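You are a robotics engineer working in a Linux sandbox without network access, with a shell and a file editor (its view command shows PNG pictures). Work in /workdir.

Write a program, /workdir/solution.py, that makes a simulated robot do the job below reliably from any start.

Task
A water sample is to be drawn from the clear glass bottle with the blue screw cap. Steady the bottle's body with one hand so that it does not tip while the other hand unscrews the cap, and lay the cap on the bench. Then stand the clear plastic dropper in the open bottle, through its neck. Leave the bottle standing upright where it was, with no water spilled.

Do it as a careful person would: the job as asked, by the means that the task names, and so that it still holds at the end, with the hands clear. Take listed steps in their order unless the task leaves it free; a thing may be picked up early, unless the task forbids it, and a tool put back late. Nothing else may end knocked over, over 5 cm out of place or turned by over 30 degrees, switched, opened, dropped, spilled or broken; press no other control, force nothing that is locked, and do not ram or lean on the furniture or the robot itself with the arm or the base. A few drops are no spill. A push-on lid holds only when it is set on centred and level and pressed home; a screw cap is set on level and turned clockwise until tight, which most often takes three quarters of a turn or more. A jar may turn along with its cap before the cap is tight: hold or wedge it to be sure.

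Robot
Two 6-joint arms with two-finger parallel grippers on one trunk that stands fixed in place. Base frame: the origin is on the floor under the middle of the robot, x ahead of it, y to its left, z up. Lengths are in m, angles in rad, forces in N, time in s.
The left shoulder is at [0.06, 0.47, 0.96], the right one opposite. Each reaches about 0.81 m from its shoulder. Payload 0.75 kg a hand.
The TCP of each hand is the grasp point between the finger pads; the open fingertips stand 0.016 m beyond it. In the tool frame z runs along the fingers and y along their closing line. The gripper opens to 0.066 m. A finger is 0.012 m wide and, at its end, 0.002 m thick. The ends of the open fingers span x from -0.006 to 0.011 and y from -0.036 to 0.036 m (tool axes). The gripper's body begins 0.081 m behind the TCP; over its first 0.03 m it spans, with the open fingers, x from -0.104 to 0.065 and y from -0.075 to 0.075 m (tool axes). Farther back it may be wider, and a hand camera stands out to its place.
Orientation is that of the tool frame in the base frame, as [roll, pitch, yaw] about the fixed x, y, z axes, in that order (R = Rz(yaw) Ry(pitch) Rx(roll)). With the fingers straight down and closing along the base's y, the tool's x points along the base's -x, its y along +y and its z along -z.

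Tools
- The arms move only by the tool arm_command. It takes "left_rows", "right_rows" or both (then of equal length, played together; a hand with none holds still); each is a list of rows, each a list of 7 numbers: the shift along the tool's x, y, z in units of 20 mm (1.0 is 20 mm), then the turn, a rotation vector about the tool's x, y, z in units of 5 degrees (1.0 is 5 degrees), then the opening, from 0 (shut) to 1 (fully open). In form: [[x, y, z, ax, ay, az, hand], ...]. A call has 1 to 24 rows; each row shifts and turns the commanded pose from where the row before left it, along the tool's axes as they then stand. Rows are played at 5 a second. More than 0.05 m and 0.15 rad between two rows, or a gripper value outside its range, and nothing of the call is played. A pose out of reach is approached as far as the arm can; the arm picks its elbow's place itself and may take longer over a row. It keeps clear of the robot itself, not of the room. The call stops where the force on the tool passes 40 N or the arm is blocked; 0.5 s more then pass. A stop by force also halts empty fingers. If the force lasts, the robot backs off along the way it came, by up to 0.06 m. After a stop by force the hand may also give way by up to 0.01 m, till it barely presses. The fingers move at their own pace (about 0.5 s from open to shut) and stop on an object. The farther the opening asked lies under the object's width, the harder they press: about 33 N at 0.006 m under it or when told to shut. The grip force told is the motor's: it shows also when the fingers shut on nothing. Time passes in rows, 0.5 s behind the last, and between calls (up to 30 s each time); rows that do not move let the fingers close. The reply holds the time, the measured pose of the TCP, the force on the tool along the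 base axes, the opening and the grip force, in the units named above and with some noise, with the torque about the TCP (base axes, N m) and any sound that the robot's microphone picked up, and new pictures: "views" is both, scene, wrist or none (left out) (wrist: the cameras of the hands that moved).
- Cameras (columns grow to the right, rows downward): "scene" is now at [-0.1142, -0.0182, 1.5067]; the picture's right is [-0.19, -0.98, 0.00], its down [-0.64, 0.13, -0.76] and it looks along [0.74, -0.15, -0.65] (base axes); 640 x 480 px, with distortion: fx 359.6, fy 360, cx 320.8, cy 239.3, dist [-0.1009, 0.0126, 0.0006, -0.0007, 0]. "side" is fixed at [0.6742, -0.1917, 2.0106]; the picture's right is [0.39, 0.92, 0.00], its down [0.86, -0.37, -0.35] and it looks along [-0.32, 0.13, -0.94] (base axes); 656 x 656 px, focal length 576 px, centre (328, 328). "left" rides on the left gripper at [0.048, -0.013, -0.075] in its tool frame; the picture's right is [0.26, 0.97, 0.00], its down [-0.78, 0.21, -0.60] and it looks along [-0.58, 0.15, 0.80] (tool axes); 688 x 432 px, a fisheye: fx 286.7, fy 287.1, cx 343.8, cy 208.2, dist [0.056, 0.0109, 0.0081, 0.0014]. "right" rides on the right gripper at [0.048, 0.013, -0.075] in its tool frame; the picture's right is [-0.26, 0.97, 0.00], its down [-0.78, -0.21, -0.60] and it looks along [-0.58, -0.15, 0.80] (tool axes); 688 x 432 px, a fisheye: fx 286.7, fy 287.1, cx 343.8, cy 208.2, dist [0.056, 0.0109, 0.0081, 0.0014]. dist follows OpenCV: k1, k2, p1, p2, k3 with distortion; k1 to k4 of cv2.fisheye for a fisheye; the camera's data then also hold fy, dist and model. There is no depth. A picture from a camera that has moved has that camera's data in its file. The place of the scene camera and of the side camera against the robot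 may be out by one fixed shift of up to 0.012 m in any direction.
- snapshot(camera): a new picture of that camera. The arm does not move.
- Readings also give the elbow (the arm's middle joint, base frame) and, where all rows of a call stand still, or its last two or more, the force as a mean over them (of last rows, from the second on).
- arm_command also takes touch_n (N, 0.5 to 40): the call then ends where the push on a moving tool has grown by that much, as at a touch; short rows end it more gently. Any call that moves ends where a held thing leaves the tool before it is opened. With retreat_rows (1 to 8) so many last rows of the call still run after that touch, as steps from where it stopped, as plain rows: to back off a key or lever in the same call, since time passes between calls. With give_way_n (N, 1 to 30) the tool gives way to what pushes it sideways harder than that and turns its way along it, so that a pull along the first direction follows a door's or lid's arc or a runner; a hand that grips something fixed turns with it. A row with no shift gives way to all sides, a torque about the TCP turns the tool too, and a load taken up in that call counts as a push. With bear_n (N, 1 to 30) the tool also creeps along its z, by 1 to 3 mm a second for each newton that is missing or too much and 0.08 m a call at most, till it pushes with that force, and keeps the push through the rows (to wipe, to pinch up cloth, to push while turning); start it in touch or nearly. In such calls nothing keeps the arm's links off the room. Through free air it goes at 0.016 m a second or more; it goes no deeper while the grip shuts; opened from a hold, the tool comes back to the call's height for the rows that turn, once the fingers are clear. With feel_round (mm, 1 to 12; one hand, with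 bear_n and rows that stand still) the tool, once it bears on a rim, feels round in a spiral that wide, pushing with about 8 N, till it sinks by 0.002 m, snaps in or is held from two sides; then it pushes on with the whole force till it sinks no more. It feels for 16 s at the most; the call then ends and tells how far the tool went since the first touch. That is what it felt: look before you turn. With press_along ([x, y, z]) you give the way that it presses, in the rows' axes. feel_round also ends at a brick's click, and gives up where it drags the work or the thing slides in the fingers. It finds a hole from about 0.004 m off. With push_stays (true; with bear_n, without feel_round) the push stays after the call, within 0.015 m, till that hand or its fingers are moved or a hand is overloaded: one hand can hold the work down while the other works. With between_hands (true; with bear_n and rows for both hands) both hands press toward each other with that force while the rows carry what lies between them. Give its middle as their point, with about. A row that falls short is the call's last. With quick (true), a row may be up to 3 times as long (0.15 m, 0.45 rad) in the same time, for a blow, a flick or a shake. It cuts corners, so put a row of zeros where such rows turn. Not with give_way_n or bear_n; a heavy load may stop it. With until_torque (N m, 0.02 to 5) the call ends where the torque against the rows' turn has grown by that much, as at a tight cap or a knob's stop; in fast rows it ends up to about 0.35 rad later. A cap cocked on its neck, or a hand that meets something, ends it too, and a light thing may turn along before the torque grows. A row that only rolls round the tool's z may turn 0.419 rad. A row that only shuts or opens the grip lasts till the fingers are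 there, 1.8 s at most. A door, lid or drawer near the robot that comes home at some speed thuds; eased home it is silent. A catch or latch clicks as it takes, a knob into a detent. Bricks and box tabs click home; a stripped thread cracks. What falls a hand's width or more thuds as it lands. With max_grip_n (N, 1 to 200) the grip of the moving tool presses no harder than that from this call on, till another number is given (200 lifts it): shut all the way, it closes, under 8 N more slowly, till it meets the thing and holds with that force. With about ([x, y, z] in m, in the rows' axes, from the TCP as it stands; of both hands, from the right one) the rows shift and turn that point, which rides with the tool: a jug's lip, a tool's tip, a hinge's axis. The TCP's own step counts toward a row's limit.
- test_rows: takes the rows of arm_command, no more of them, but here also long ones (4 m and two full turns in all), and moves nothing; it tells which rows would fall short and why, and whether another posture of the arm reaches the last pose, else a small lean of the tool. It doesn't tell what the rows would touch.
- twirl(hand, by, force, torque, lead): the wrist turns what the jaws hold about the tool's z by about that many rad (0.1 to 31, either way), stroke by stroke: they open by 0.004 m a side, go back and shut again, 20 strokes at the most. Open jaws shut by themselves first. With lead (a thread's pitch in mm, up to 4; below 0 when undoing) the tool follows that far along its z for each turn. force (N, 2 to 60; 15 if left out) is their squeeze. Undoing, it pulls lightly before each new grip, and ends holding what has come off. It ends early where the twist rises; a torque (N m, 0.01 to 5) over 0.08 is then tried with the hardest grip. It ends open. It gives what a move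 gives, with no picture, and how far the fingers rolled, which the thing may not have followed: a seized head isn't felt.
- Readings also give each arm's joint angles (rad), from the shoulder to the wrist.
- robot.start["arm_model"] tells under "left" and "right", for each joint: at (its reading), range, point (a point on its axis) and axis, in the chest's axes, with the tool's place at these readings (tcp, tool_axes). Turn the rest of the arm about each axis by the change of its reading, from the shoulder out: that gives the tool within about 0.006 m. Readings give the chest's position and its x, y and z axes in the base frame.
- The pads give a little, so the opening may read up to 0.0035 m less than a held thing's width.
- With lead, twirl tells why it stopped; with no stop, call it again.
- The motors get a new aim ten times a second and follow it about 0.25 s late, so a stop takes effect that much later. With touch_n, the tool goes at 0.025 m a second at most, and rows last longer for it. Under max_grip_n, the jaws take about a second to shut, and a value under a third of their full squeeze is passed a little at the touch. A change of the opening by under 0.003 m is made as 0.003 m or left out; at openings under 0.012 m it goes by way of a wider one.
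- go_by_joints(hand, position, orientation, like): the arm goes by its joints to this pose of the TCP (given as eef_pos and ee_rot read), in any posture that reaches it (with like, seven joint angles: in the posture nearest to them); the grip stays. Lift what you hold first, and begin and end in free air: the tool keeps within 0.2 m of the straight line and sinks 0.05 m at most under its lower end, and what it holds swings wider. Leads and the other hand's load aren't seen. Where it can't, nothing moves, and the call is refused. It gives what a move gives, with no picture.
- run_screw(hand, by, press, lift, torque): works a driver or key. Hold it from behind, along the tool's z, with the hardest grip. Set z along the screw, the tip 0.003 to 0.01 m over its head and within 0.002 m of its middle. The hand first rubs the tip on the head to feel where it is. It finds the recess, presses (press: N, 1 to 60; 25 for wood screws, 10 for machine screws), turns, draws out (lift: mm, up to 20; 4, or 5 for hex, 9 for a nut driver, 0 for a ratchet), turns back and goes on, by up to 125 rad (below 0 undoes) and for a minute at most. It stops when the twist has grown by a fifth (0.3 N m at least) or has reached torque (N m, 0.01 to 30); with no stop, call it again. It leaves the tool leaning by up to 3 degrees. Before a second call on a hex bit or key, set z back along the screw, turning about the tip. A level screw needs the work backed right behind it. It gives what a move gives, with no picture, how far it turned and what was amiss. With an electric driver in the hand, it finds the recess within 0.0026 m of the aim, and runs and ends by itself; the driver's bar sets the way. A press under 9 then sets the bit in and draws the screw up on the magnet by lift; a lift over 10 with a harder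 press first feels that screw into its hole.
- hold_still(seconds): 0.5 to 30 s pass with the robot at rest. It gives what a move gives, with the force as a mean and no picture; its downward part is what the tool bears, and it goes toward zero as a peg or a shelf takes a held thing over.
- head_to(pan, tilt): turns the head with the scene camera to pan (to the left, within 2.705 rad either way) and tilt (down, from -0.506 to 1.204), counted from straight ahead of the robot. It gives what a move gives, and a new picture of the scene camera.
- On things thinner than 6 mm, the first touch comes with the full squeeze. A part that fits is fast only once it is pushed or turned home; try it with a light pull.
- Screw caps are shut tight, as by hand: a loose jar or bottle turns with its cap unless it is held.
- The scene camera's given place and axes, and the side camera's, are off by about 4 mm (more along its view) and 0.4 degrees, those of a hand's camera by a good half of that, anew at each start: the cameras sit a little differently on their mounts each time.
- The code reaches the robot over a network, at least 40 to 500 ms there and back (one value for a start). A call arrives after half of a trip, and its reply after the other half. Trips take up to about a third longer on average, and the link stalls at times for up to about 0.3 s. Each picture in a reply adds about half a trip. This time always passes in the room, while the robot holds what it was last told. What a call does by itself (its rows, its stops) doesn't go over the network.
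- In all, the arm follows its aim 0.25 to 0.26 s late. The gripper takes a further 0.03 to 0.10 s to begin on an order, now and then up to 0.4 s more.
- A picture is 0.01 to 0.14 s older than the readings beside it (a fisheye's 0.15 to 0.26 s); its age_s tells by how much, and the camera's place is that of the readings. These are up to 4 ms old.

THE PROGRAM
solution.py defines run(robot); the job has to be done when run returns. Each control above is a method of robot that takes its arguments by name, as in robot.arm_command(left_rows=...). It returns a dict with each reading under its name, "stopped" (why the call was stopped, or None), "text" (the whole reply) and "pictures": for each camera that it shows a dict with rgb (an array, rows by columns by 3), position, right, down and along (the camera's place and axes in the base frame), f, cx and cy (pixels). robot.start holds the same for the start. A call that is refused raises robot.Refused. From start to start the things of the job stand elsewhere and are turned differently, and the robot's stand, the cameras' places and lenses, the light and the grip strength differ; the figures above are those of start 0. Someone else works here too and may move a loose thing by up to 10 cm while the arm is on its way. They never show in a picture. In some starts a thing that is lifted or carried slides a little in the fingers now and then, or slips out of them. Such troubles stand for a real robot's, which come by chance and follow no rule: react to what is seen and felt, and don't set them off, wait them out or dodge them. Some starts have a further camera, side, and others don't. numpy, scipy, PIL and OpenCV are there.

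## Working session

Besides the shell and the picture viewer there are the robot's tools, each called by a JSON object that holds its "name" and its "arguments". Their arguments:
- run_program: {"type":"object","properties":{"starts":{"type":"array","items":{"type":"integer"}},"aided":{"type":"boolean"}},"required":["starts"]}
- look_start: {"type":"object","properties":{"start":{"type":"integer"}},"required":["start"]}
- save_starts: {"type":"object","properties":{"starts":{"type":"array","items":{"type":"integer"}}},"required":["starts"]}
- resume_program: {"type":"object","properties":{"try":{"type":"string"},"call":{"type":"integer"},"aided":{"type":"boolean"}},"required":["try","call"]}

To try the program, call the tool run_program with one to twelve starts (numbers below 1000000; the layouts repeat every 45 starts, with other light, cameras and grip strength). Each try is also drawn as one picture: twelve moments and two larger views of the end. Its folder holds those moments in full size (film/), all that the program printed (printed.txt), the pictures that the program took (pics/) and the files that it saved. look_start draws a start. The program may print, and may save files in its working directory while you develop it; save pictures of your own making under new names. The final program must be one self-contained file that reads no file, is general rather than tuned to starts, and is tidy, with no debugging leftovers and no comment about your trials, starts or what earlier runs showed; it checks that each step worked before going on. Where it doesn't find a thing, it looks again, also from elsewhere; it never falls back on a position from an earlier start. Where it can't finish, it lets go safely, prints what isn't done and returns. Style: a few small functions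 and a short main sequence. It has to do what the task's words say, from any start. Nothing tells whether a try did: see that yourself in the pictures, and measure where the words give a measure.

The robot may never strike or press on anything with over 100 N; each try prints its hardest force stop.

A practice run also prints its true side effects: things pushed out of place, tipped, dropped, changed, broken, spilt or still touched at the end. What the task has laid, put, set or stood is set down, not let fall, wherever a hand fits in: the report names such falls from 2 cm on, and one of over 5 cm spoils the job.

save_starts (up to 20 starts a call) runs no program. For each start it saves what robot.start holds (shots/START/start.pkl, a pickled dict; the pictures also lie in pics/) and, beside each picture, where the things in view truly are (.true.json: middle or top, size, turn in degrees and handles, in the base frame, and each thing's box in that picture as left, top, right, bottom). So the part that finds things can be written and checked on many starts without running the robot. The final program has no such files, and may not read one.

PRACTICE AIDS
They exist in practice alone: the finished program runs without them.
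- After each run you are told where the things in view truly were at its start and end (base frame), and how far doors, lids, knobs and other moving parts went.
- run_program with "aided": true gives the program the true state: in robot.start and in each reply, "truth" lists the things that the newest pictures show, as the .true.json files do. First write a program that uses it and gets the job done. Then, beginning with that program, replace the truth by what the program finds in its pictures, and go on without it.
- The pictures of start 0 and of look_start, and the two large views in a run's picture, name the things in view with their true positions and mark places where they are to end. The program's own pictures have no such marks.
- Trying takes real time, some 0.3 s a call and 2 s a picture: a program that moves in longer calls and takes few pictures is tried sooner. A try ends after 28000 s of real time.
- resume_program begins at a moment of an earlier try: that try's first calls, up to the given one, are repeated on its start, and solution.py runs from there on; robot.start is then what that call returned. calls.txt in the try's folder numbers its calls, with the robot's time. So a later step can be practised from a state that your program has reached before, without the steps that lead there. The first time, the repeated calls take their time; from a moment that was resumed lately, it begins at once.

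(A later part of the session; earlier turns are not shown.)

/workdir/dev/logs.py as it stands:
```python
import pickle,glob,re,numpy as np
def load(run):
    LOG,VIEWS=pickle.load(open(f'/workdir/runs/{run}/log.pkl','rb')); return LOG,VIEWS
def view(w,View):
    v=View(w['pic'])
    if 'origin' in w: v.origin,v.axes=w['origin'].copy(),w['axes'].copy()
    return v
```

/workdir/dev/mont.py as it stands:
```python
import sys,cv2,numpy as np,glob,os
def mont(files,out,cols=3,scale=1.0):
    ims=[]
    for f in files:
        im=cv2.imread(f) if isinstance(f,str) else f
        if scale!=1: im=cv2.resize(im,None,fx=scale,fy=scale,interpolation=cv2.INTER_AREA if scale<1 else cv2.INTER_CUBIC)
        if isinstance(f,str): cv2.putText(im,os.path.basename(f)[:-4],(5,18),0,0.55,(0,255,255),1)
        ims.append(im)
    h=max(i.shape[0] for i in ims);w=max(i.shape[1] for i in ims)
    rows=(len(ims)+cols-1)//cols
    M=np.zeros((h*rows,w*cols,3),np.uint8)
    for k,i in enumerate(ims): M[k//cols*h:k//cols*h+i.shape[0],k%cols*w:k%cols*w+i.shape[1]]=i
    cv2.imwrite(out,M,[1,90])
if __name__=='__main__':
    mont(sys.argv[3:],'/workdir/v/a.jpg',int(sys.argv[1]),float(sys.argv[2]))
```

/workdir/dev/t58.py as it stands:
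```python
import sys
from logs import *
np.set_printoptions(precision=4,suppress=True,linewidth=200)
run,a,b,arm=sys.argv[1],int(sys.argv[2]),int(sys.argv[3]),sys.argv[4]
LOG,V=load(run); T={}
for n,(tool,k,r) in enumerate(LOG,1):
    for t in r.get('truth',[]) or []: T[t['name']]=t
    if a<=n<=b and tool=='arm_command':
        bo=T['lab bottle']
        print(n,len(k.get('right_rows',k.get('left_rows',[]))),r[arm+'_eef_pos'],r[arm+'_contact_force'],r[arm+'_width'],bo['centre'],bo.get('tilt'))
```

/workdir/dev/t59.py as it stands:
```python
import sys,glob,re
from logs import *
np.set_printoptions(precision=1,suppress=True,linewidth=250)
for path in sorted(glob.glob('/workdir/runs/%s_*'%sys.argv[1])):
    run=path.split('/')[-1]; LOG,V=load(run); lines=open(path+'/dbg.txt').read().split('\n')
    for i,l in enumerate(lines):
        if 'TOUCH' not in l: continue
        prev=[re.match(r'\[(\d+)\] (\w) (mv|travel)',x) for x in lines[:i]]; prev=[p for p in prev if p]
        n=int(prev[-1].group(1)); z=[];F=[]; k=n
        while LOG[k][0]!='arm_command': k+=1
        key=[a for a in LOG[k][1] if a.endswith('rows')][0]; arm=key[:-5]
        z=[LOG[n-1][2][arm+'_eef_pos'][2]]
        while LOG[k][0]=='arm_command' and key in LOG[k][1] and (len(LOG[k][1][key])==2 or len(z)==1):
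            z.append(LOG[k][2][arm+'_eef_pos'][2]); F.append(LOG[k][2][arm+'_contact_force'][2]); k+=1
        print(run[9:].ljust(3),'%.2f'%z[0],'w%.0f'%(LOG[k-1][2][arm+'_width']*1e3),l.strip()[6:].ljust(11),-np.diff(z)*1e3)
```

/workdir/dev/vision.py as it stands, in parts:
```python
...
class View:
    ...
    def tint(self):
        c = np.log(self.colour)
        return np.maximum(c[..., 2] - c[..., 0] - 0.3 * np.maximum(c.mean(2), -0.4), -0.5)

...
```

```bash
cd /workdir && for d in runs/019_*; do echo "== $d"; grep -h "FAULT drop\|FAULT aim\|Trouble\|Not done\|STOP\|REACH\|GUARD\|TIP\|Traceback\|SOUND\|PLAN cap" $d/dbg.txt | cut -c1-100 | sed 's/dropper \[.*//' | uniq -c | cut -c5-; grep -h TOUCH $d/dbg.txt | awk '{printf "%s %s | ", $2,$3} END{print ""}'; done
```

```text
== runs/019_start53
  1 [43] REACH ["left hand out of reach, approached as far as the arm can: row 1 (row 1: the arm can't t
  1 PLAN cap [ 0.49 -0.2   0.91]
  1 FAULT drop cap 0.7813014666509208
  1 [111] SOUND ['heard: thud']
  1 Trouble: the cap is not in the hand.
  1 PLAN cap [ 0.41 -0.09  0.91]
  1 FAULT aim [  0.216 -20.998   0.   ]
  1       TIP [ -5. -19.  22.] BULB [ -5. -19. 152.] 
  1       TIP [ -4. -31. -50.] BULB [ -6. -24.  79.] 
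  1    GUARD False
  1       TIP [ -3. -32. -54.] BULB [ -6. -25.  75.] 
  1       TIP [-12.   4.  23.] BULB [-10.   4. 152.] 
  1       TIP [-11.   5. -51.] BULB [-9.  5. 78.] 
  1    GUARD True
  1       TIP [-11.   5. -51.] BULB [-9.  5. 78.] 
True 2.2 | True -0.5 | True -0.3 | True 3.2 | False -8.9 | False -9.9 | 
== runs/019_start54
  1 [19] STOP arm_command stopped in row 5 (right hand): the held thing left the tool; the commanded pos
  1 Trouble: what the right hand held has slipped out.
  1 PLAN cap [0.42 0.22 0.91]
  1 FAULT drop cap 0.8999901266255996
  1 [131] SOUND ['heard: thud']
  1 Trouble: the cap is not in the hand.
  1 PLAN cap [0.39 0.07 0.91]
  1 FAULT aim [ -4.634 -17.632   0.   ]
  1       TIP [-11. -20.  25.] BULB [ -5. -17. 154.] 
  1       TIP [-12. -20.   1.] BULB [ -4. -17. 130.] 
  1       TIP [-8. -6. 26.] BULB [ -4.  -4. 155.] 
  1       TIP [-10.  -5. -56.] BULB [-7. -2. 73.] 
  1    GUARD True
  1       TIP [-11.  -5. -56.] BULB [-8. -2. 73.] 
True -5.9 | True 7.9 | True -0.2 | True 6.2 | True 40.9 | False -12.1 | 
== runs/019_start55
  1 PLAN cap [ 0.55 -0.25  0.91]
  1 Trouble: the bottle slid in the fingers.
  1 [131] STOP arm_command stopped in row 6 (left hand): the held thing left the tool; the commanded pos
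  1 Trouble: what the left hand held has slipped out.
  8 Trouble: the dropper is not where it was seen.
  1 Not done: stand the dropper in the bottle
True 0.0 | True 3.3 | True 2.3 | True 6.0 | True 0.5 | 
== runs/019_start56
  1 PLAN cap [ 0.51 -0.27  0.91]
  1 FAULT drop cap 0.44252101375542563
  1 [90] SOUND ['heard: thud']
  1 Trouble: the cap is not in the hand.
  7 Trouble: the cap lies out of reach.
  1 FAULT aim [13.452 10.474  0.   ]
  1       TIP [ 8.  8. 21.] BULB [ 13.   8. 150.] 
  1       TIP [11.  8. -0.] BULB [ 13.   8. 129.] 
  1       TIP [-11.  -2.  19.] BULB [ -6.  -2. 148.] 
  1       TIP [ -7.   1. -51.] BULB [-5.  1. 78.] 
  1    GUARD True
  1       TIP [ -7.   1. -51.] BULB [-5.  1. 78.] 
  1 Not done: lay the cap on the bench
True -0.1 | True 0.1 | True 2.9 | True 43.0 | False -8.7 | 
== runs/019_start57
  1 PLAN cap [0.39 0.23 0.91]
  1 FAULT drop cap 0.5127597913462272
  1 [115] SOUND ['heard: thud']
  1 Trouble: the cap is not in the hand.
  1 PLAN cap [0.36 0.05 0.91]
  1 Trouble: the dropper is not where it was seen.
  1 FAULT aim [-12.224  11.17    0.   ]
  1       TIP [-12.   7.  12.] BULB [-10.  12. 141.] 
  1       TIP [-13.   8.  -0.] BULB [-13.  10. 129.] 
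  1       TIP [-5. -9. 18.] BULB [ -5.  -4. 147.] 
  1       TIP [ -6.  -4. -60.] BULB [-3. -1. 69.] 
  1    GUARD True
  1       TIP [ -6.  -4. -61.] BULB [-3. -1. 68.] 
False -8.1 | True 9.1 | True 3.3 | True 3.5 | True 51.0 | False -10.5 | 
== runs/019_start58
  1 Trouble: the bottle slid in the fingers.
  1 PLAN cap [ 0.47 -0.14  0.91]
  1 FAULT drop cap 0.6281418166983173
  1 [119] SOUND ['heard: thud']
  1 Trouble: the cap is not in the hand.
  1 PLAN cap [ 0.4  -0.08  0.91]
  1 FAULT aim [ -7.081 -14.939   0.   ]
  1       TIP [ -5. -16.  11.] BULB [ -5. -14. 140.] 
  1       TIP [  1. -34. -63.] BULB [ -4. -17.  66.] 
  1    GUARD False
  1       TIP [  1. -34. -63.] BULB [ -4. -17.  66.] 
  1       TIP [-8.  6.  8.] BULB [ -8.   6. 137.] 
  1       TIP [ -4.   6. -63.] BULB [-4.  6. 67.] 
  1    GUARD True
  1       TIP [ -4.   6. -63.] BULB [-4.  6. 67.] 
True 25.0 | True 2.4 | True 1.1 | True -1.0 | True 4.1 | False -9.6 | False -8.5 | 
== runs/019_start59
  1 PLAN cap [ 0.51 -0.19  0.91]
  1 FAULT drop cap 0.4983780394602144
  1 [86] SOUND ['heard: thud']
  1 Trouble: the cap is not in the hand.
  7 Trouble: the cap lies out of reach.
  1 FAULT aim [ 11.06  -14.899   0.   ]
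  1       TIP [ 10. -10.  16.] BULB [ 12. -10. 145.] 
  1       TIP [ 10. -11.  -0.] BULB [ 10. -11. 129.] 
  1       TIP [-6.  5. 19.] BULB [ -8.   7. 148.] 
  1       TIP [ -7.   8. -59.] BULB [-7.  8. 71.] 
  1    GUARD True
  1       TIP [ -7.   8. -59.] BULB [-7.  8. 71.] 
  1 Not done: lay the cap on the bench
True 0.8 | True -0.6 | True 0.8 | True 46.8 | False -10.9 | 
== runs/019_start60
  1 PLAN cap [ 0.46 -0.17  0.91]
  1 FAULT drop cap 0.5345336095380117
  1 [95] SOUND ['heard: thud']
  1 Trouble: the cap is not in the hand.
  1 PLAN cap [ 0.38 -0.19  0.91]
  1 FAULT aim [-15.119  -5.214   0.   ]
  1       TIP [-23.   0.  24.] BULB [-18.  -7. 153.] 
  1       TIP [-23.   1.   1.] BULB [-18.  -4. 130.] 
  1       TIP [-12.  10.  22.] BULB [ -6.   3. 151.] 
  1       TIP [-11.  10. -47.] BULB [-6.  5. 82.] 
  1    GUARD True
  1       TIP [-11.  10. -47.] BULB [-6.  5. 82.] 
True -0.6 | True 0.7 | True 1.0 | True 2.2 | True 40.8 | False -8.4 | 
== runs/019_start61
  1 PLAN cap [ 0.51 -0.19  0.91]
  1 FAULT drop cap 0.9781893656137353
  1 [90] SOUND ['heard: thud, thud, thud']
  1 [91] SOUND ['heard: thud, thud']
  1 Trouble: the cap is not in the hand.
  1 Trouble: the cap lies out of reach.
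  1 Trouble: the cap is not where it was seen.
  5 Trouble: the cap is not in sight.
  1 Trouble: the dropper is not in the hand.
  1 FAULT aim [-1.218 12.338  0.   ]
  1       TIP [-3.  7. 22.] BULB [ -5.  11. 151.] 
  1       TIP [ -0.   5. -52.] BULB [-3.  8. 77.] 
  1    GUARD True
  1       TIP [ -0.   5. -52.] BULB [-3.  8. 77.] 
  1 Not done: lay the cap on the bench
True 1.8 | True -1.3 | True 4.0 | True 3.6 | True 2.2 | True 3.8 | True 2.6 | True 2.5 | False -8.5 | 
== runs/019_start62
  1 PLAN cap [ 0.37 -0.05  0.91]
  1 FAULT drop cap 0.7735197181847429
  1 [85] SOUND ['heard: thud']
  1 Trouble: the cap is not in the hand.
  7 Trouble: the cap lies out of reach.
  1 FAULT aim [ 12.744 -14.13    0.   ]
  1       TIP [ 15. -12.  20.] BULB [ 15. -12. 150.] 
  1       TIP [ 29. -13. -54.] BULB [ 16. -15.  75.] 
  1    GUARD False
  1       TIP [ 29. -13. -54.] BULB [ 16. -15.  75.] 
  1       TIP [-15.  -1.  10.] BULB [ -5.   3. 139.] 
  1       TIP [-17.  -2. -54.] BULB [-7.  1. 75.] 
  1    GUARD True
  1       TIP [-17.  -2. -54.] BULB [-7.  1. 75.] 
  1 Not done: lay the cap on the bench
True 0.2 | True -0.0 | True 4.6 | True 3.7 | True 4.7 | False -10.3 | False -8.4 | 
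```

```bash
cd /workdir; grep -v "locate\|dq\|FAULT head" runs/019_start55/dbg.txt | cut -c1-200 | sed -n '75,230p' | grep -v "grip"
```

```text
   TOUCH True 2.3
[105] r mv [ 0.549 -0.25   0.971] err [-0.5 -0.4  1.2] [ 0.1 -0.3  0.2] w 0.066 F [-22 -11  -8] b [ -1 -20  -2   5   0   2] t 194.0
[106]      ~~ dropper [0.447, -0.224, 0.917] -> [0.499, -0.224, 0.917] -140.0 0
[106] r mv [ 0.47  -0.284  1.103] err [-0.5  1.7  2.8] [ 0.1 -0.2  0.2] w 0.066 F [ 5  2 -6] b [ -5 -21  10   5  -7   2] t 197.5
[108] r travel [ 0.289 -0.468  1.162]  w 0.066 F [12  2 10] b [-7  2  2  7  1 -6] t 202.4
[113] l travel [0.325 0.056 1.196]  w 0.066 F [ -9  15 -13] b [  6 -20   3  -8  -5  13] t 213.9
[114]   bottle [ 0.42  -0.086  1.039] mount [ 0.519 -1.736 -3.26 ] shift -1.0 twist [0.8 0.5 0.2] lab bottle [0.423, -0.085, 0.978] yaw 24.0 tilt 0;
[115] l travel [0.292 0.471 1.161]  w 0.066 F [9 0 7] b [ 4  9 -8  9 -3  5] t 218.9
[116] l travel [0.337 0.057 1.192]  w 0.066 F [ -9  16 -14] b [  9 -21   8  -8  -9  13] t 223.2
[117]   bottle [ 0.421 -0.086  1.039] mount [ 0.371 -2.822 -3.012] shift 1.0 twist [1.1 0.4 0.2] lab bottle [0.423, -0.085, 0.978] yaw 24.0 tilt 0;
[119] l mv [ 0.366 -0.001  1.1  ] err [-0.4  1.1  0. ] [0.  0.1 0.2] w 0.066 F [ 2 -1 -9] b [  4 -19   0  -8  -6  12] t 228.3
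[122] l mv [ 0.389 -0.035  1.026] err [0.7 0.7 0.2] [-0.1  0.1  0.1] w 0.066 F [0 0 4] b [  3 -13   1   7  -8  -6] t 232.9
[126] l mv [ 0.42  -0.082  1.032] err [ 1.3  0.1 -2. ] [ 0.1 -0.1  0.3] w 0.066 F [ 1 -2 -7] b [  3 -25   1  11 -10  -7] t 239.3
[129]      ~~ lab bottle [0.422, -0.085, 0.984] -> [0.424, -0.085, 0.996] 24.0 0
[129] l mv [ 0.42  -0.081  1.056] err [1.2 0.7 0.7] [0.1 0.  0.2] w 0.0363 F [  0  -1 -13] b [  3 -40   1   8 -16  -6] t 244.5
[130]      ~~ lab bottle [0.424, -0.085, 0.996] -> [0.439, -0.064, 0.997] 25.0 1
[130] l mv [ 0.435 -0.061  1.057] err [0.4 0.3 1.4] [-0.2 -0.3 -0.2] w 0.0363 F [ 12 -20  -7] b [  0 -39   0  -5 -10   4] t 246.8
[131]      ~~ lab bottle [0.439, -0.064, 0.997] -> [0.453, -0.051, 0.978] 28.0 0
[131] STOP arm_command stopped in row 6 (left hand): the held thing left the tool; the commanded pose is now the 
Trouble: what the left hand held has slipped out.
[133] l mv [0.413 0.008 1.057] err [-0.9  3.3 23. ] [-2.2 -1.7  0.1] w 0.0658 F [ 10 -16  -4] b [-3 -3 -2 -8  4  7] t 254.3
[134] l mv [0.374 0.052 1.129] err [-3.5 -0.2 -1.3] [ 0.1  0.1 -0.2] w 0.0658 F [-10  13  -9] b [  4   2 -11 -11   5   7] t 257.2
[135] l travel [0.299 0.475 1.158]  w 0.0658 F [ 1 -1  6] b [-15   5 -17  15  10 -15] t 262.1
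[142] r travel [ 0.407 -0.262  1.087]  w 0.066 F [-16 -10  -9] b [ -2 -16 -17  13   8   0] t 276.4
   dropper score 0.40
[143]   dropper (array([ 0.524, -0.188,  0.916]), 219) dropper [0.499, -0.224, 0.917] yaw -140.0 tilt 0;
[144] r travel [ 0.291 -0.463  1.167]  w 0.066 F [12  1 10] b [-4 -9  6  6  1  0] t 280.7
PLAN fetch 0.10681468565025146 right (-0.055, 0.5, 0, 3.141592653589793)
[145] r travel [ 0.449 -0.234  1.091]  w 0.066 F [-17 -11  -9] b [ -3 -23  -1   8  -5   0] t 283.8
   dropper score 0.50
[146]   dropper (array([ 0.502, -0.212,  0.916]), 219) dropper [0.499, -0.224, 0.917] yaw -140.0 tilt 0;
[147] r travel [ 0.482 -0.217  1.096]  w 0.066 F [2 2 8] b [ -3 -24   3  12  -6   0] t 287.7
[149] r mv [ 0.518 -0.198  0.976] err [-0.9  0.4 -1.3] [-0.3  0.1  0.1] w 0.066 F [19 10  1] b [ -2 -27   7  15 -13  -5] t 292.1
   dropper score 0.41
[150]   dropper (array([ 0.5  , -0.21 ,  0.916]), 221) dropper [0.499, -0.224, 0.917] yaw -140.0 tilt 0;
[153] r mv [ 0.538 -0.177  0.937] err [-0.5  0.2 -0.2] [-0.2  0.1 -0. ] w 0.0361 F [-13  -8  -2] b [  2 -22  -7  10  -2   1] t 298.1
   TOUCH True 6.0
[162]      ~~ dropper [0.499, -0.223, 0.918] -> [0.498, -0.224, 0.948] -140.0 1
[162] r mv [ 0.538 -0.176  0.964] err [ 0.2  1.  -1.3] [-0.2  0.3  0.3] w 0.0117 F [-1 -1 -9] b [  1 -29   1   8 -10   5] t 310.8
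PICKED right (-0.055, 0.5, 0, 3.141592653589793) 0.0117
PLAN lay (array([ 0.41 , -0.18 ,  0.916]), np.float64(2.2571776469074685))
[163]      ~~ dropper [0.498, -0.224, 0.948] -> [0.398, -0.16, 0.963] 128.0 4
[163] r mv [ 0.423 -0.197  0.977] err [-0.8 -0.2 -0.4] [ 0.6 -0.3  0.3] w 0.0117 F [-12 -16  -5] b [  1 -19 -15   6   7   2] t 315.2
[164]      ~~ dropper [0.398, -0.16, 0.963] -> [0.419, -0.181, 0.925] 127.0 4
[165] r mv [ 0.441 -0.218  0.936] err [-0.8  0.6 -0.7] [-0.1 -0.1  0.1] w 0.0117 F [15 14 -1] b [  1 -25  -1   4  -3   1] t 318.9
   TOUCH True 0.5
[176] r mv [ 0.423 -0.196  0.977] err [-0.7  0.5 -0.3] [-0.2 -0.   0.4] w 0.0356 F [-2 -2 -9] b [ -2 -25  -4   7  -2   4] t 334.6
[177] r mv [ 0.382 -0.258  1.096] err [-1.8 -1.   0.7] [ 0.4 -0.2  0.2] w 0.0356 F [ -1   0 -10] b [ -3 -12 -17   5   6   2] t 337.8
[180] r travel [ 0.291 -0.459  1.162]  w 0.0658 F [0 2 5] b [ -4 -11  -7   7   4  -4] t 346.3
   dropper score 0.59
[181]   dropper (array([ 0.426, -0.19 ,  0.916]), 129) dropper [0.419, -0.181, 0.917] yaw 128.0 tilt 0;
[182] r travel [ 0.383 -0.224  1.097]  w 0.0658 F [-13 -10  -9] b [ -3 -15 -13   7   4   1] t 352.0
   dropper score 0.24
[183]   dropper None dropper [0.419, -0.181, 0.917] yaw 128.0 tilt 0;
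   dropper score 0.24
[183]   dropper None dropper [0.419, -0.181, 0.917] yaw 128.0 tilt 0;
Trouble: the dropper is not where it was seen.
[185] r mv [ 0.386 -0.229  1.119] err [-0.4  1.6 -1.4] [ 0.1 -0.1 -0. ] w 0.0658 F [-15 -12 -14] b [ -3 -14 -19   7  12  -3] t 356.4
[186] r travel [ 0.291 -0.467  1.165]  w 0.0658 F [12  2 10] b [-1 -1 -8  8  6  0] t 359.8
   dropper score 0.28
[188]   dropper None dropper [0.419, -0.181, 0.917] yaw 128.0 tilt 0;
   dropper score 0.25
[189]   dropper None dropper [0.419, -0.181, 0.917] yaw 128.0 tilt 0;
   dropper score 0.27
[190]   dropper None dropper [0.419, -0.181, 0.917] yaw 128.0 tilt 0;
   dropper score 0.27
[191]   dropper None dropper [0.419, -0.181, 0.917] yaw 128.0 tilt 0;
PLAN fetch 5.840121093014167 right (-0.055, 0.5, 0, 0)
[192] r travel [ 0.458 -0.141  1.087]  w 0.0658 F [-15 -13  -9] b [  0 -19 -17   8   6   5] t 378.4
   dropper score 0.19
[193]   dropper None dropper [0.419, -0.181, 0.917] yaw 128.0 tilt 0;
   dropper score 0.06
[193]   dropper None dropper [0.419, -0.181, 0.917] yaw 128.0 tilt 0;
Trouble: the dropper is not where it was seen.
[195] r mv [ 0.453 -0.136  1.121] err [-1.7  1.3  0.7] [-0.1 -0.2  0.1] w 0.0658 F [-16 -15 -14] b [ -6 -17 -18  13   6   2] t 383.0
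[196] r travel [ 0.288 -0.462  1.169]  w 0.0658 F [13  2 10] b [-8 -3  6  8 -2 -3] t 386.9
   dropper score 0.59
[198]   dropper (array([ 0.426, -0.19 ,  0.916]), 129) dropper [0.419, -0.181, 0.917] yaw 128.0 tilt 0;
[199] r travel [ 0.384 -0.225  1.088]  w 0.0658 F [-14 -11  -9] b [ -2 -19 -13  10   4   2] t 395.2
   dropper score 0.30
[200]   dropper None dropper [0.419, -0.181, 0.917] yaw 128.0 tilt 0;
   dropper score 0.25
[200]   dropper None dropper [0.419, -0.181, 0.917] yaw 128.0 tilt 0;
Trouble: the dropper is not where it was seen.
[202] r mv [ 0.387 -0.226  1.12 ] err [-1.   0.5  0.2] [ 0.2 -0.2 -0.1] w 0.0658 F [-15 -13 -14] b [ -2 -13 -20  10  11  -3] t 399.9
[203] r travel [ 0.289 -0.464  1.166]  w 0.0658 F [12  1 10] b [ -1   5 -13   2   7   1] t 403.3
   dropper score 0.30
[205]   dropper None dropper [0.419, -0.181, 0.917] yaw 128.0 tilt 0;
   dropper score 0.30
[206]   dropper None dropper [0.419, -0.181, 0.917] yaw 128.0 tilt 0;
   dropper score 0.26
[207]   dropper None dropper [0.419, -0.181, 0.917] yaw 128.0 tilt 0;
   dropper score 0.29
[208]   dropper None dropper [0.419, -0.181, 0.917] yaw 128.0 tilt 0;
PLAN fetch 5.8406934959078525 right (-0.055, 0.5, 0, 0)
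[209] r travel [ 0.458 -0.141  1.088]  w 0.0658 F [-14 -13  -9] b [  0 -15 -15   6   1   0] t 421.7
   dropper score 0.29
[210]   dropper None dropper [0.419, -0.181, 0.917] yaw 128.0 tilt 0;
   dropper score 0.13
[210]   dropper None dropper [0.419, -0.181, 0.917] yaw 128.0 tilt 0;
Trouble: the dropper is not where it was seen.
[212] r mv [ 0.456 -0.137  1.119] err [ 0.8  0.8 -1.3] [-0.  -0.2  0.2] w 0.0658 F [-17 -15 -13] b [  0 -17 -18   6   7   4] t 426.4
[213] r travel [ 0.286 -0.462  1.168]  w 0.0658 F [12  2  9] b [-9  2 -3 10  1 -5] t 430.3
   dropper score 0.59
[215]   dropper (array([ 0.426, -0.19 ,  0.916]), 129) dropper [0.419, -0.181, 0.917] yaw 128.0 tilt 0;
[216] r travel [ 0.386 -0.223  1.091]  w 0.0658 F [-14 -12 -10] b [ -2 -25   4   7  -8   1] t 438.5
   dropper score 0.30
[217]   dropper None dropper [0.419, -0.181, 0.917] yaw 128.0 tilt 0;
   dropper score 0.22
[217]   dropper None dropper [0.419, -0.181, 0.917] yaw 128.0 tilt 0;
Trouble: the dropper is not where it was seen.
[219] r mv [ 0.389 -0.224  1.118] err [-0.8  0.5 -1.8] [ 0.1 -0.1  0.1] w 0.0658 F [-15 -13 -13] b [ -2 -20  -9   6   2  -1] t 442.9
[220] r travel [ 0.29  -0.465  1.165]  w 0.0658 F [13  0 10] b [-6 -2 -3  8  3 -6] t 446.4
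   dropper score 0.32
[222]   dropper None dropper [0.419, -0.181, 0.917] yaw 128.0 tilt 0;
   dropper score 0.27
[223]   dropper None dropper [0.419, -0.181, 0.917] yaw 128.0 tilt 0;
   dropper score 0.30
[224]   dropper None dropper [0.419, -0.181, 0.917] yaw 128.0 tilt 0;
   dropper score 0.28
[225]   dropper None dropper [0.419, -0.181, 0.917] yaw 128.0 tilt 0;
PLAN fetch 5.840936423866573 right (-0.055, 0.5, 0, 0)
[226] r travel [ 0.457 -0.143  1.088]  w 0.0658 F [-15 -13  -9] b [ -1 -19 -11   9  -3   2] t 464.9
   dropper score 0.29
[227]   dropper None dropper [0.419, -0.181, 0.917] yaw 128.0 tilt 0;
   dropper score 0.06
[227]   dropper None dropper [0.419, -0.181, 0.917] yaw 128.0 tilt 0;
Trouble: the dropper is not where it was seen.
[229] r mv [ 0.455 -0.14   1.119] err [ 0.6  0.1 -0.8] [ 0.1 -0.3 -0. ] w 0.0658 F [-16 -14 -14] b [ -1 -16 -19   9   7   2] t 469.7
[230] r travel [ 0.288 -0.462  1.168]  w 0.0658 F [13  1 10] b [-2 -5  3  7 -3  0] t 473.5
   dropper score 0.60
[232]   dropper (array([ 0.426, -0.19 ,  0.916]), 129) dropper [0.419, -0.181, 0.917] yaw 128.0 tilt 0;
[233] r travel [ 0.385 -0.223  1.09 ]  w 0.0658 F [-14 -11  -7] b [  0 -18 -15  10  13   1] t 481.7
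   dropper score 0.29
[234]   dropper None dropper [0.419, -0.181, 0.917] yaw 128.0 tilt 0;
   dropper score 0.23
[234]   dropper None dropper [0.419, -0.181, 0.917] yaw 128.0 tilt 0;
Trouble: the dropper is not where it was seen.
[236] r mv [ 0.389 -0.226  1.119] err [-1.2 -0.5 -0.7] [-0.   0.2  0.2] w 0.0658 F [-16 -12 -14] b [  0 -15 -21   8  14   4] t 486.4
[237] r travel [ 0.29  -0.464  1.167]  w 0.0658 F [12 -1  9] b [ -5   5 -10   7   7  -1] t 489.9
```

```bash
cd /workdir; grep -v "locate\|dq\|FAULT head" runs/019_start57/dbg.txt | cut -c1-200 | sed -n '1,50p'; grep -B6 -A5 REACH runs/019_start53/dbg.txt | cut -c1-260; cd dev; python3 t59.py 019 | grep "^57"
```

```text
   dropper score 0.60
[2]   dropper (array([ 0.322, -0.162,  0.916]), 63) dropper [0.317, -0.165, 0.917] yaw 62.0 tilt 0;
PLAN spot [0.35  0.09  1.039] right right
[3] r travel [ 0.408 -0.265  1.168]  w 0.066 F [1 2 9] b [ -2 -10   3   1  -6  -3] t 11.0
[4]   bottle [ 0.483 -0.21   1.039] mount [-0.818 -1.014  1.808] shift 3.0 twist [-1.3  0.2  3.1] lab bottle [0.484, -0.215, 0.978] yaw -138.0 tilt 0;
[6] r mv [ 0.401 -0.262  1.095] err [ 1.3  2.3 -5.3] [-0.2  0.4  0.4] w 0.066 F [-11  -6  -7] b [  1 -12  -3  -3   2   0] t 15.7
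[7]   bottle [ 0.487 -0.207  1.039] mount [-0.468 -0.562  1.602] shift 1.0 twist [-2.  -0.5  2.3] lab bottle [0.484, -0.215, 0.978] yaw -138.0 tilt 0;
[9] r mv [ 0.437 -0.24   1.025] err [ 0.2 -0.3 -1. ] [-0.2  0.2  0.1] w 0.066 F [4 2 7] b [  4 -12   4  12  -9  -8] t 20.3
[10]   bottle [ 0.487 -0.206  1.039] mount [-0.283 -0.651  0.892] shift 1.0 twist [-3.9 -1.1  0.9] lab bottle [0.484, -0.215, 0.978] yaw -138.0 tilt 0;
[11]   r grip 0.066 -> 0.066
[13] r mv [ 0.483 -0.21   1.034] err [ 0.6 -1.4  0.3] [ 0.2 -0.  -0.2] w 0.066 F [-11  -5   4] b [ -2 -10  -1  -1  -6  -4] t 26.5
[14]   r grip 0.000 -> 0.0415
[15]      ~~ lab bottle [0.484, -0.215, 0.978] -> [0.483, -0.217, 0.988] -139.0 1
[15]      ~~ cap [0.484, -0.215, 1.039] -> [0.484, -0.216, 1.049] -139.0 1
[16] r mv [ 0.483 -0.21   1.053] err [-0.1 -0.6 -0.2] [-0.3  0.3 -0.1] w 0.0415 F [  0   1 -18] b [ -3 -19  -7 -12 -11   8] t 31.6
[17]      ~~ lab bottle [0.484, -0.217, 0.996] -> [0.472, -0.189, 0.999] -135.0 0
[17]      ~~ cap [0.484, -0.216, 1.056] -> [0.472, -0.189, 1.06] -135.0 0
[18] r mv [ 0.472 -0.183  1.053] err [ 1.  -0.3  0.1] [ 0.2 -0.2  0.3] w 0.0415 F [0 1 5] b [  3 -17  -5   6  -9 -10] t 35.3
[19]      ~~ lab bottle [0.474, -0.189, 0.997] -> [0.461, -0.163, 0.997] -132.0 1
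[19]      ~~ cap [0.473, -0.189, 1.058] -> [0.46, -0.162, 1.057] -132.0 1
[19] r mv [ 0.459 -0.156  1.052] err [-0.1  0.4 -1. ] [-0.4 -0.  -0. ] w 0.0415 F [-11 -10  -3] b [  1 -18  -4   1 -13  -1] t 37.7
[20]      ~~ lab bottle [0.461, -0.163, 0.997] -> [0.448, -0.135, 1.001] -128.0 1
[20]      ~~ cap [0.46, -0.162, 1.057] -> [0.447, -0.136, 1.062] -128.0 1
[21] r mv [ 0.447 -0.13   1.051] err [ 0.3 -0.6 -1.7] [-0.3  0.2 -0.3] w 0.0415 F [-12  -9  -4] b [ -1 -14  -8  -1 -13   3] t 41.0
[22]      ~~ lab bottle [0.449, -0.136, 0.997] -> [0.438, -0.108, 0.999] -125.0 1
[22]      ~~ cap [0.449, -0.136, 1.058] -> [0.437, -0.108, 1.06] -125.0 1
[22] r mv [ 0.434 -0.101  1.053] err [ 0.2  1.2 -0.1] [-0.1  0.1  0.1] w 0.0415 F [-13 -10  -1] b [ -3 -16  -3  -1 -18   2] t 43.3
[23]      ~~ lab bottle [0.438, -0.108, 0.999] -> [0.427, -0.084, 0.999] -123.0 1
[23]      ~~ cap [0.437, -0.108, 1.06] -> [0.426, -0.084, 1.059] -123.0 1
[24] r mv [ 0.422 -0.076  1.052] err [ 0.2  0.1 -0.9] [-0.2 -0.   0.2] w 0.0415 F [  2   0 -17] b [  4 -21  -6  10 -15  -5] t 46.7
[25]      ~~ lab bottle [0.426, -0.082, 1.0] -> [0.413, -0.055, 1.004] -120.0 2
[25]      ~~ cap [0.425, -0.082, 1.06] -> [0.412, -0.056, 1.065] -120.0 2
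[26] r mv [ 0.41  -0.049  1.051] err [ 0.8 -0.1 -1.4] [-0.1  0.3 -0.1] w 0.0415 F [-11 -12  -1] b [  1 -18  -6  -5 -14   6] t 50.2
[27]      ~~ lab bottle [0.415, -0.056, 1.0] -> [0.401, -0.027, 1.003] -117.0 2
[27]      ~~ cap [0.414, -0.056, 1.06] -> [0.399, -0.027, 1.063] -117.0 2
[28] r mv [ 0.399 -0.023  1.052] err [ 1.9 -0.9 -0.9] [-0.4  0.  -0. ] w 0.0415 F [  8  11 -10] b [  3 -20  -2   8 -19   2] t 54.0
[29]      ~~ lab bottle [0.404, -0.03, 1.001] -> [0.389, -0.001, 1.005] -115.0 2
[29]      ~~ cap [0.403, -0.03, 1.062] -> [0.388, -0.002, 1.065] -115.0 2
[30] r mv [0.385 0.005 1.055] err [0.4 0.4 1.8] [ 0.4 -0.3  0.4] w 0.0415 F [-8 -8  0] b [  2 -17  -2   7 -13  -3] t 57.7
[31]      ~~ lab bottle [0.391, -0.001, 1.005] -> [0.378, 0.024, 1.001] -112.0 2
[31]      ~~ cap [0.389, -0.002, 1.065] -> [0.376, 0.024, 1.061] -112.0 2
[32] r mv [0.373 0.031 1.049] err [ 0.9 -0.9 -3.6] [-0.6  0.2 -0.1] w 0.0415 F [ -2  -1 -15] b [  0 -21 -11  -5 -13  11] t 61.1
[33]      ~~ lab bottle [0.379, 0.024, 1.0] -> [0.366, 0.052, 1.006] -109.0 2
[33]      ~~ cap [0.378, 0.023, 1.061] -> [0.364, 0.051, 1.067] -109.0 2
[34] r mv [0.36  0.059 1.054] err [-0.   0.8  0.8] [ 0.3  0.1 -0.2] w 0.0415 F [ -9 -17  -3] b [ -1 -18  -9   4  -9   4] t 64.8
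[35]      ~~ lab bottle [0.366, 0.053, 1.005] -> [0.356, 0.08, 1.004] -107.0 2
[35]      ~~ cap [0.365, 0.052, 1.065] -> [0.354, 0.079, 1.064] -107.0 2
[35] r mv [0.349 0.086 1.052] err [ 1.   0.7 -1.1] [-0.1  0.1 -0. ] w 0.0415 F [ -9 -18  -4] b [  0 -23  -5   7 -11   1] t 66.8
   TOUCH False -8.1
CARRIED [0.35  0.09  1.039] lab bottle [0.354, 0.079, 0.979] yaw -108.0 tilt 2;
[38]      ~~ lab bottle [0.386, -0.12, 0.979] -> [0.377, -0.125, 0.978] 107.0 0
[38]      ~~ cap [0.386, -0.118, 1.039] -> [0.377, -0.125, 1.039] 107.0 0
[38]   l grip 0.064 -> 0.0636
[40] l mv [ 0.384 -0.128  1.029] err [-2.5 -1.2  5.5] [-0.4 -0.2 -0.5] w 0.0636 F [-1 -1  8] b [  4 -14   4  -5 -10   6] t 76.6
[41] l mv [ 0.381 -0.129  1.02 ] err [-5.8 -3.  17.1] [-2.4 -0.3 -0.6] w 0.0644 F [ 0 -9 14] b [  4 -14   4  -5 -10   6] t 79.5
[42]   l grip 0.000 -> 0.0573
[43] REACH ["left hand out of reach, approached as far as the arm can: row 1 (row 1: the arm can't take that pose from this posture; short by 0.0 m and 0.07 rad)"]
[44]   l grip 0.064 -> 0.0644
[46] l mv [ 0.385 -0.126  1.02 ] err [-1.7 -0.1 -2.5] [ 0.3  0.3 -0.1] w 0.0647 F [-2  0 -1] b [ -2 -27 -23 -10  23  13] t 88.8
[47] l mv [ 0.39  -0.125  0.987] err [  3.3   1.2 -11.4] [1.2 0.1 0. ] w 0.0647 F [-1 -5  7] b [ -2 -27 -23 -10  23  13] t 91.7
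[48]   l grip 0.000 -> 0.0644
BODY 0.0644 0.9840874067460174
57  1.06 w42 False -8.1  [0.5 2.6 1.9 3.5 1.2 3.5 2.4 2.6 3.2 1.5 2.1]
57  1.06 w33 True 9.1    [ 1.1  3.1  2.2  2.   1.6  0.1  0.1 -0. ]
57  0.94 w46 True 3.3    [ 3.1  2.1  3.5  0.8 -0.  -0. ]
57  0.94 w35 True 3.5    [3.  2.4 3.1 0.3 0.1 0.1]
57  1.21 w12 True 51.0   [-1.3  2.   2.3  2.1  2.8  2.3  1.6  0.1  0.2  0.3]
57  1.22 w12 False -10.5 [4.1 2.8 3.7 1.7 2.1 4.6 3.4 1.7 1.8 3.5 3.6 2.9 0.8 4.3 2.6 2.7 2.5 2.4 2.9 2.  2.3 2.7 2.7 3.3 1.9 1.4 0.8 3.1 2.3 2.5]
```

```bash
cd /workdir/dev; cat > t61.py <<'E'
import sys
from logs import *
from mont import mont
exec(open('head.py').read()+open('vision.py').read())
LOG,V=load('019_start55'); ims=[]
for n in (146,183):
    w=[w for w in V if w['n']==n][0]; v=view(w,View); ims.append(w['pic']['rgb'][...,::-1].copy())
    t=v.tint(); ims.append(cv2.cvtColor(np.clip(128+t*900,0,255).astype(np.uint8),cv2.COLOR_GRAY2BGR))
mont(ims,'../v/a.jpg',2,1.1)
E
python3 t61.py; grep -B12 "CARRIED" ../runs/019_start53/dbg.txt | head -16 | cut -c1-200; python3 t58.py 019_start53 26 42 left
```

```text
[23]      ~~ cap [0.447, -0.032, 1.056] -> [0.433, -0.053, 1.057] 121.0 1
[23] l mv [ 0.434 -0.06   1.053] err [0.8 0.1 1.2] [-0.3 -0.1  0.3] w 0.0417 F [-10  17  -3] b [  3 -27  -4   9 -14 -11] t 49.1
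[24]      ~~ lab bottle [0.432, -0.054, 0.996] -> [0.416, -0.075, 0.994] 118.0 1
[24]      ~~ cap [0.433, -0.053, 1.057] -> [0.417, -0.075, 1.055] 118.0 1
[24] l mv [ 0.418 -0.082  1.051] err [-0.3 -0.1 -0.9] [-0.1  0.1 -0. ] w 0.0417 F [-11  18  -3] b [  3 -28  -6   7 -11  -7] t 51.3
[25]      ~~ lab bottle [0.416, -0.075, 0.994] -> [0.402, -0.096, 0.995] 116.0 0
[25]      ~~ cap [0.417, -0.075, 1.055] -> [0.402, -0.096, 1.055] 116.0 0
[25] l mv [ 0.403 -0.104  1.052] err [ 0.1  0.2 -0.6] [ 0.3 -0.1  0.1] w 0.0417 F [-9 18 -4] b [  3 -28  -6  12 -13 -15] t 53.5
[26]      ~~ lab bottle [0.402, -0.096, 0.995] -> [0.386, -0.118, 0.994] 114.0 1
[26]      ~~ cap [0.402, -0.096, 1.055] -> [0.387, -0.118, 1.054] 114.0 1
[26] l mv [ 0.388 -0.126  1.051] err [ 0.2 -0.4 -1. ] [ 0.   0.2 -0.3] w 0.0417 F [-11  18  -2] b [  1 -30  -5 -11 -15   9] t 55.7
   TOUCH True 2.2
CARRIED [ 0.389 -0.131  1.039] lab bottle [0.386, -0.12, 0.979] yaw 113.0 tilt 1;
--
[84] l mv [ 0.441 -0.05   1.059] err [-1.   0.3 -1. ] [0.1 0.1 0.1] w 0.0324 F [ 14 -16  -9] b [-13 -56 -34   6  11  -1] t 173.6
[85]      ~~ lab bottle [0.439, -0.042, 0.996] -> [0.458, -0.017, 0.998] 117.0 1
26 6 [0.3856, -0.1272, 1.0484] [-11.0, 18.1, -2.1] 0.0417 [0.386, -0.118, 0.994] 1
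27 2 [0.3859, -0.1276, 1.0483] [3.1, -1.5, 2.6] 0.0417 [0.387, -0.119, 0.993] 1
28 2 [0.3852, -0.1271, 1.0449] [0.8, -2.5, 1.7] 0.0417 [0.386, -0.119, 0.99] 1
29 2 [0.3849, -0.1272, 1.0444] [2.5, -1.7, 3.1] 0.0417 [0.386, -0.119, 0.99] 1
30 2 [0.3851, -0.1272, 1.0417] [0.7, -3.1, 3.7] 0.0417 [0.386, -0.119, 0.987] 1
31 2 [0.3846, -0.1267, 1.0379] [0.0, -0.4, 1.7] 0.0417 [0.386, -0.119, 0.983] 1
32 2 [0.3846, -0.1271, 1.0359] [1.4, -1.1, 2.6] 0.0417 [0.386, -0.119, 0.981] 1
33 2 [0.3848, -0.1276, 1.0336] [2.3, -1.9, 3.6] 0.0417 [0.386, -0.119, 0.979] 1
34 2 [0.3847, -0.1278, 1.0332] [-1.3, -1.1, 3.9] 0.0417 [0.386, -0.12, 0.979] 1
35 2 [0.3845, -0.1275, 1.0333] [3.6, -4.6, 5.4] 0.0417 [0.386, -0.12, 0.979] 1
36 2 [0.3844, -0.1275, 1.0333] [-0.8, -0.2, 6.4] 0.0417 [0.386, -0.12, 0.979] 1
37 1 [0.3844, -0.1275, 1.0336] [4.3, -5.5, -2.5] 0.0417 [0.386, -0.12, 0.979] 1
38 3 [0.3846, -0.1273, 1.0345] [2.7, -5.4, -3.6] 0.0636 [0.377, -0.125, 0.978] 0
39 6 [0.3847, -0.1279, 1.0308] [0.9, -1.2, 3.9] 0.0636 [0.377, -0.125, 0.978] 0
40 4 [0.3819, -0.1287, 1.0258] [-0.7, -1.4, 7.6] 0.0636 [0.377, -0.125, 0.978] 0
41 10 [0.3785, -0.1305, 1.0174] [0.5, -8.6, 13.5] 0.0644 [0.377, -0.125, 0.978] 0
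42 3 [0.3787, -0.1303, 1.017] [-1.1, -2.0, 11.1] 0.0573 [0.381, -0.123, 0.978] 0
```

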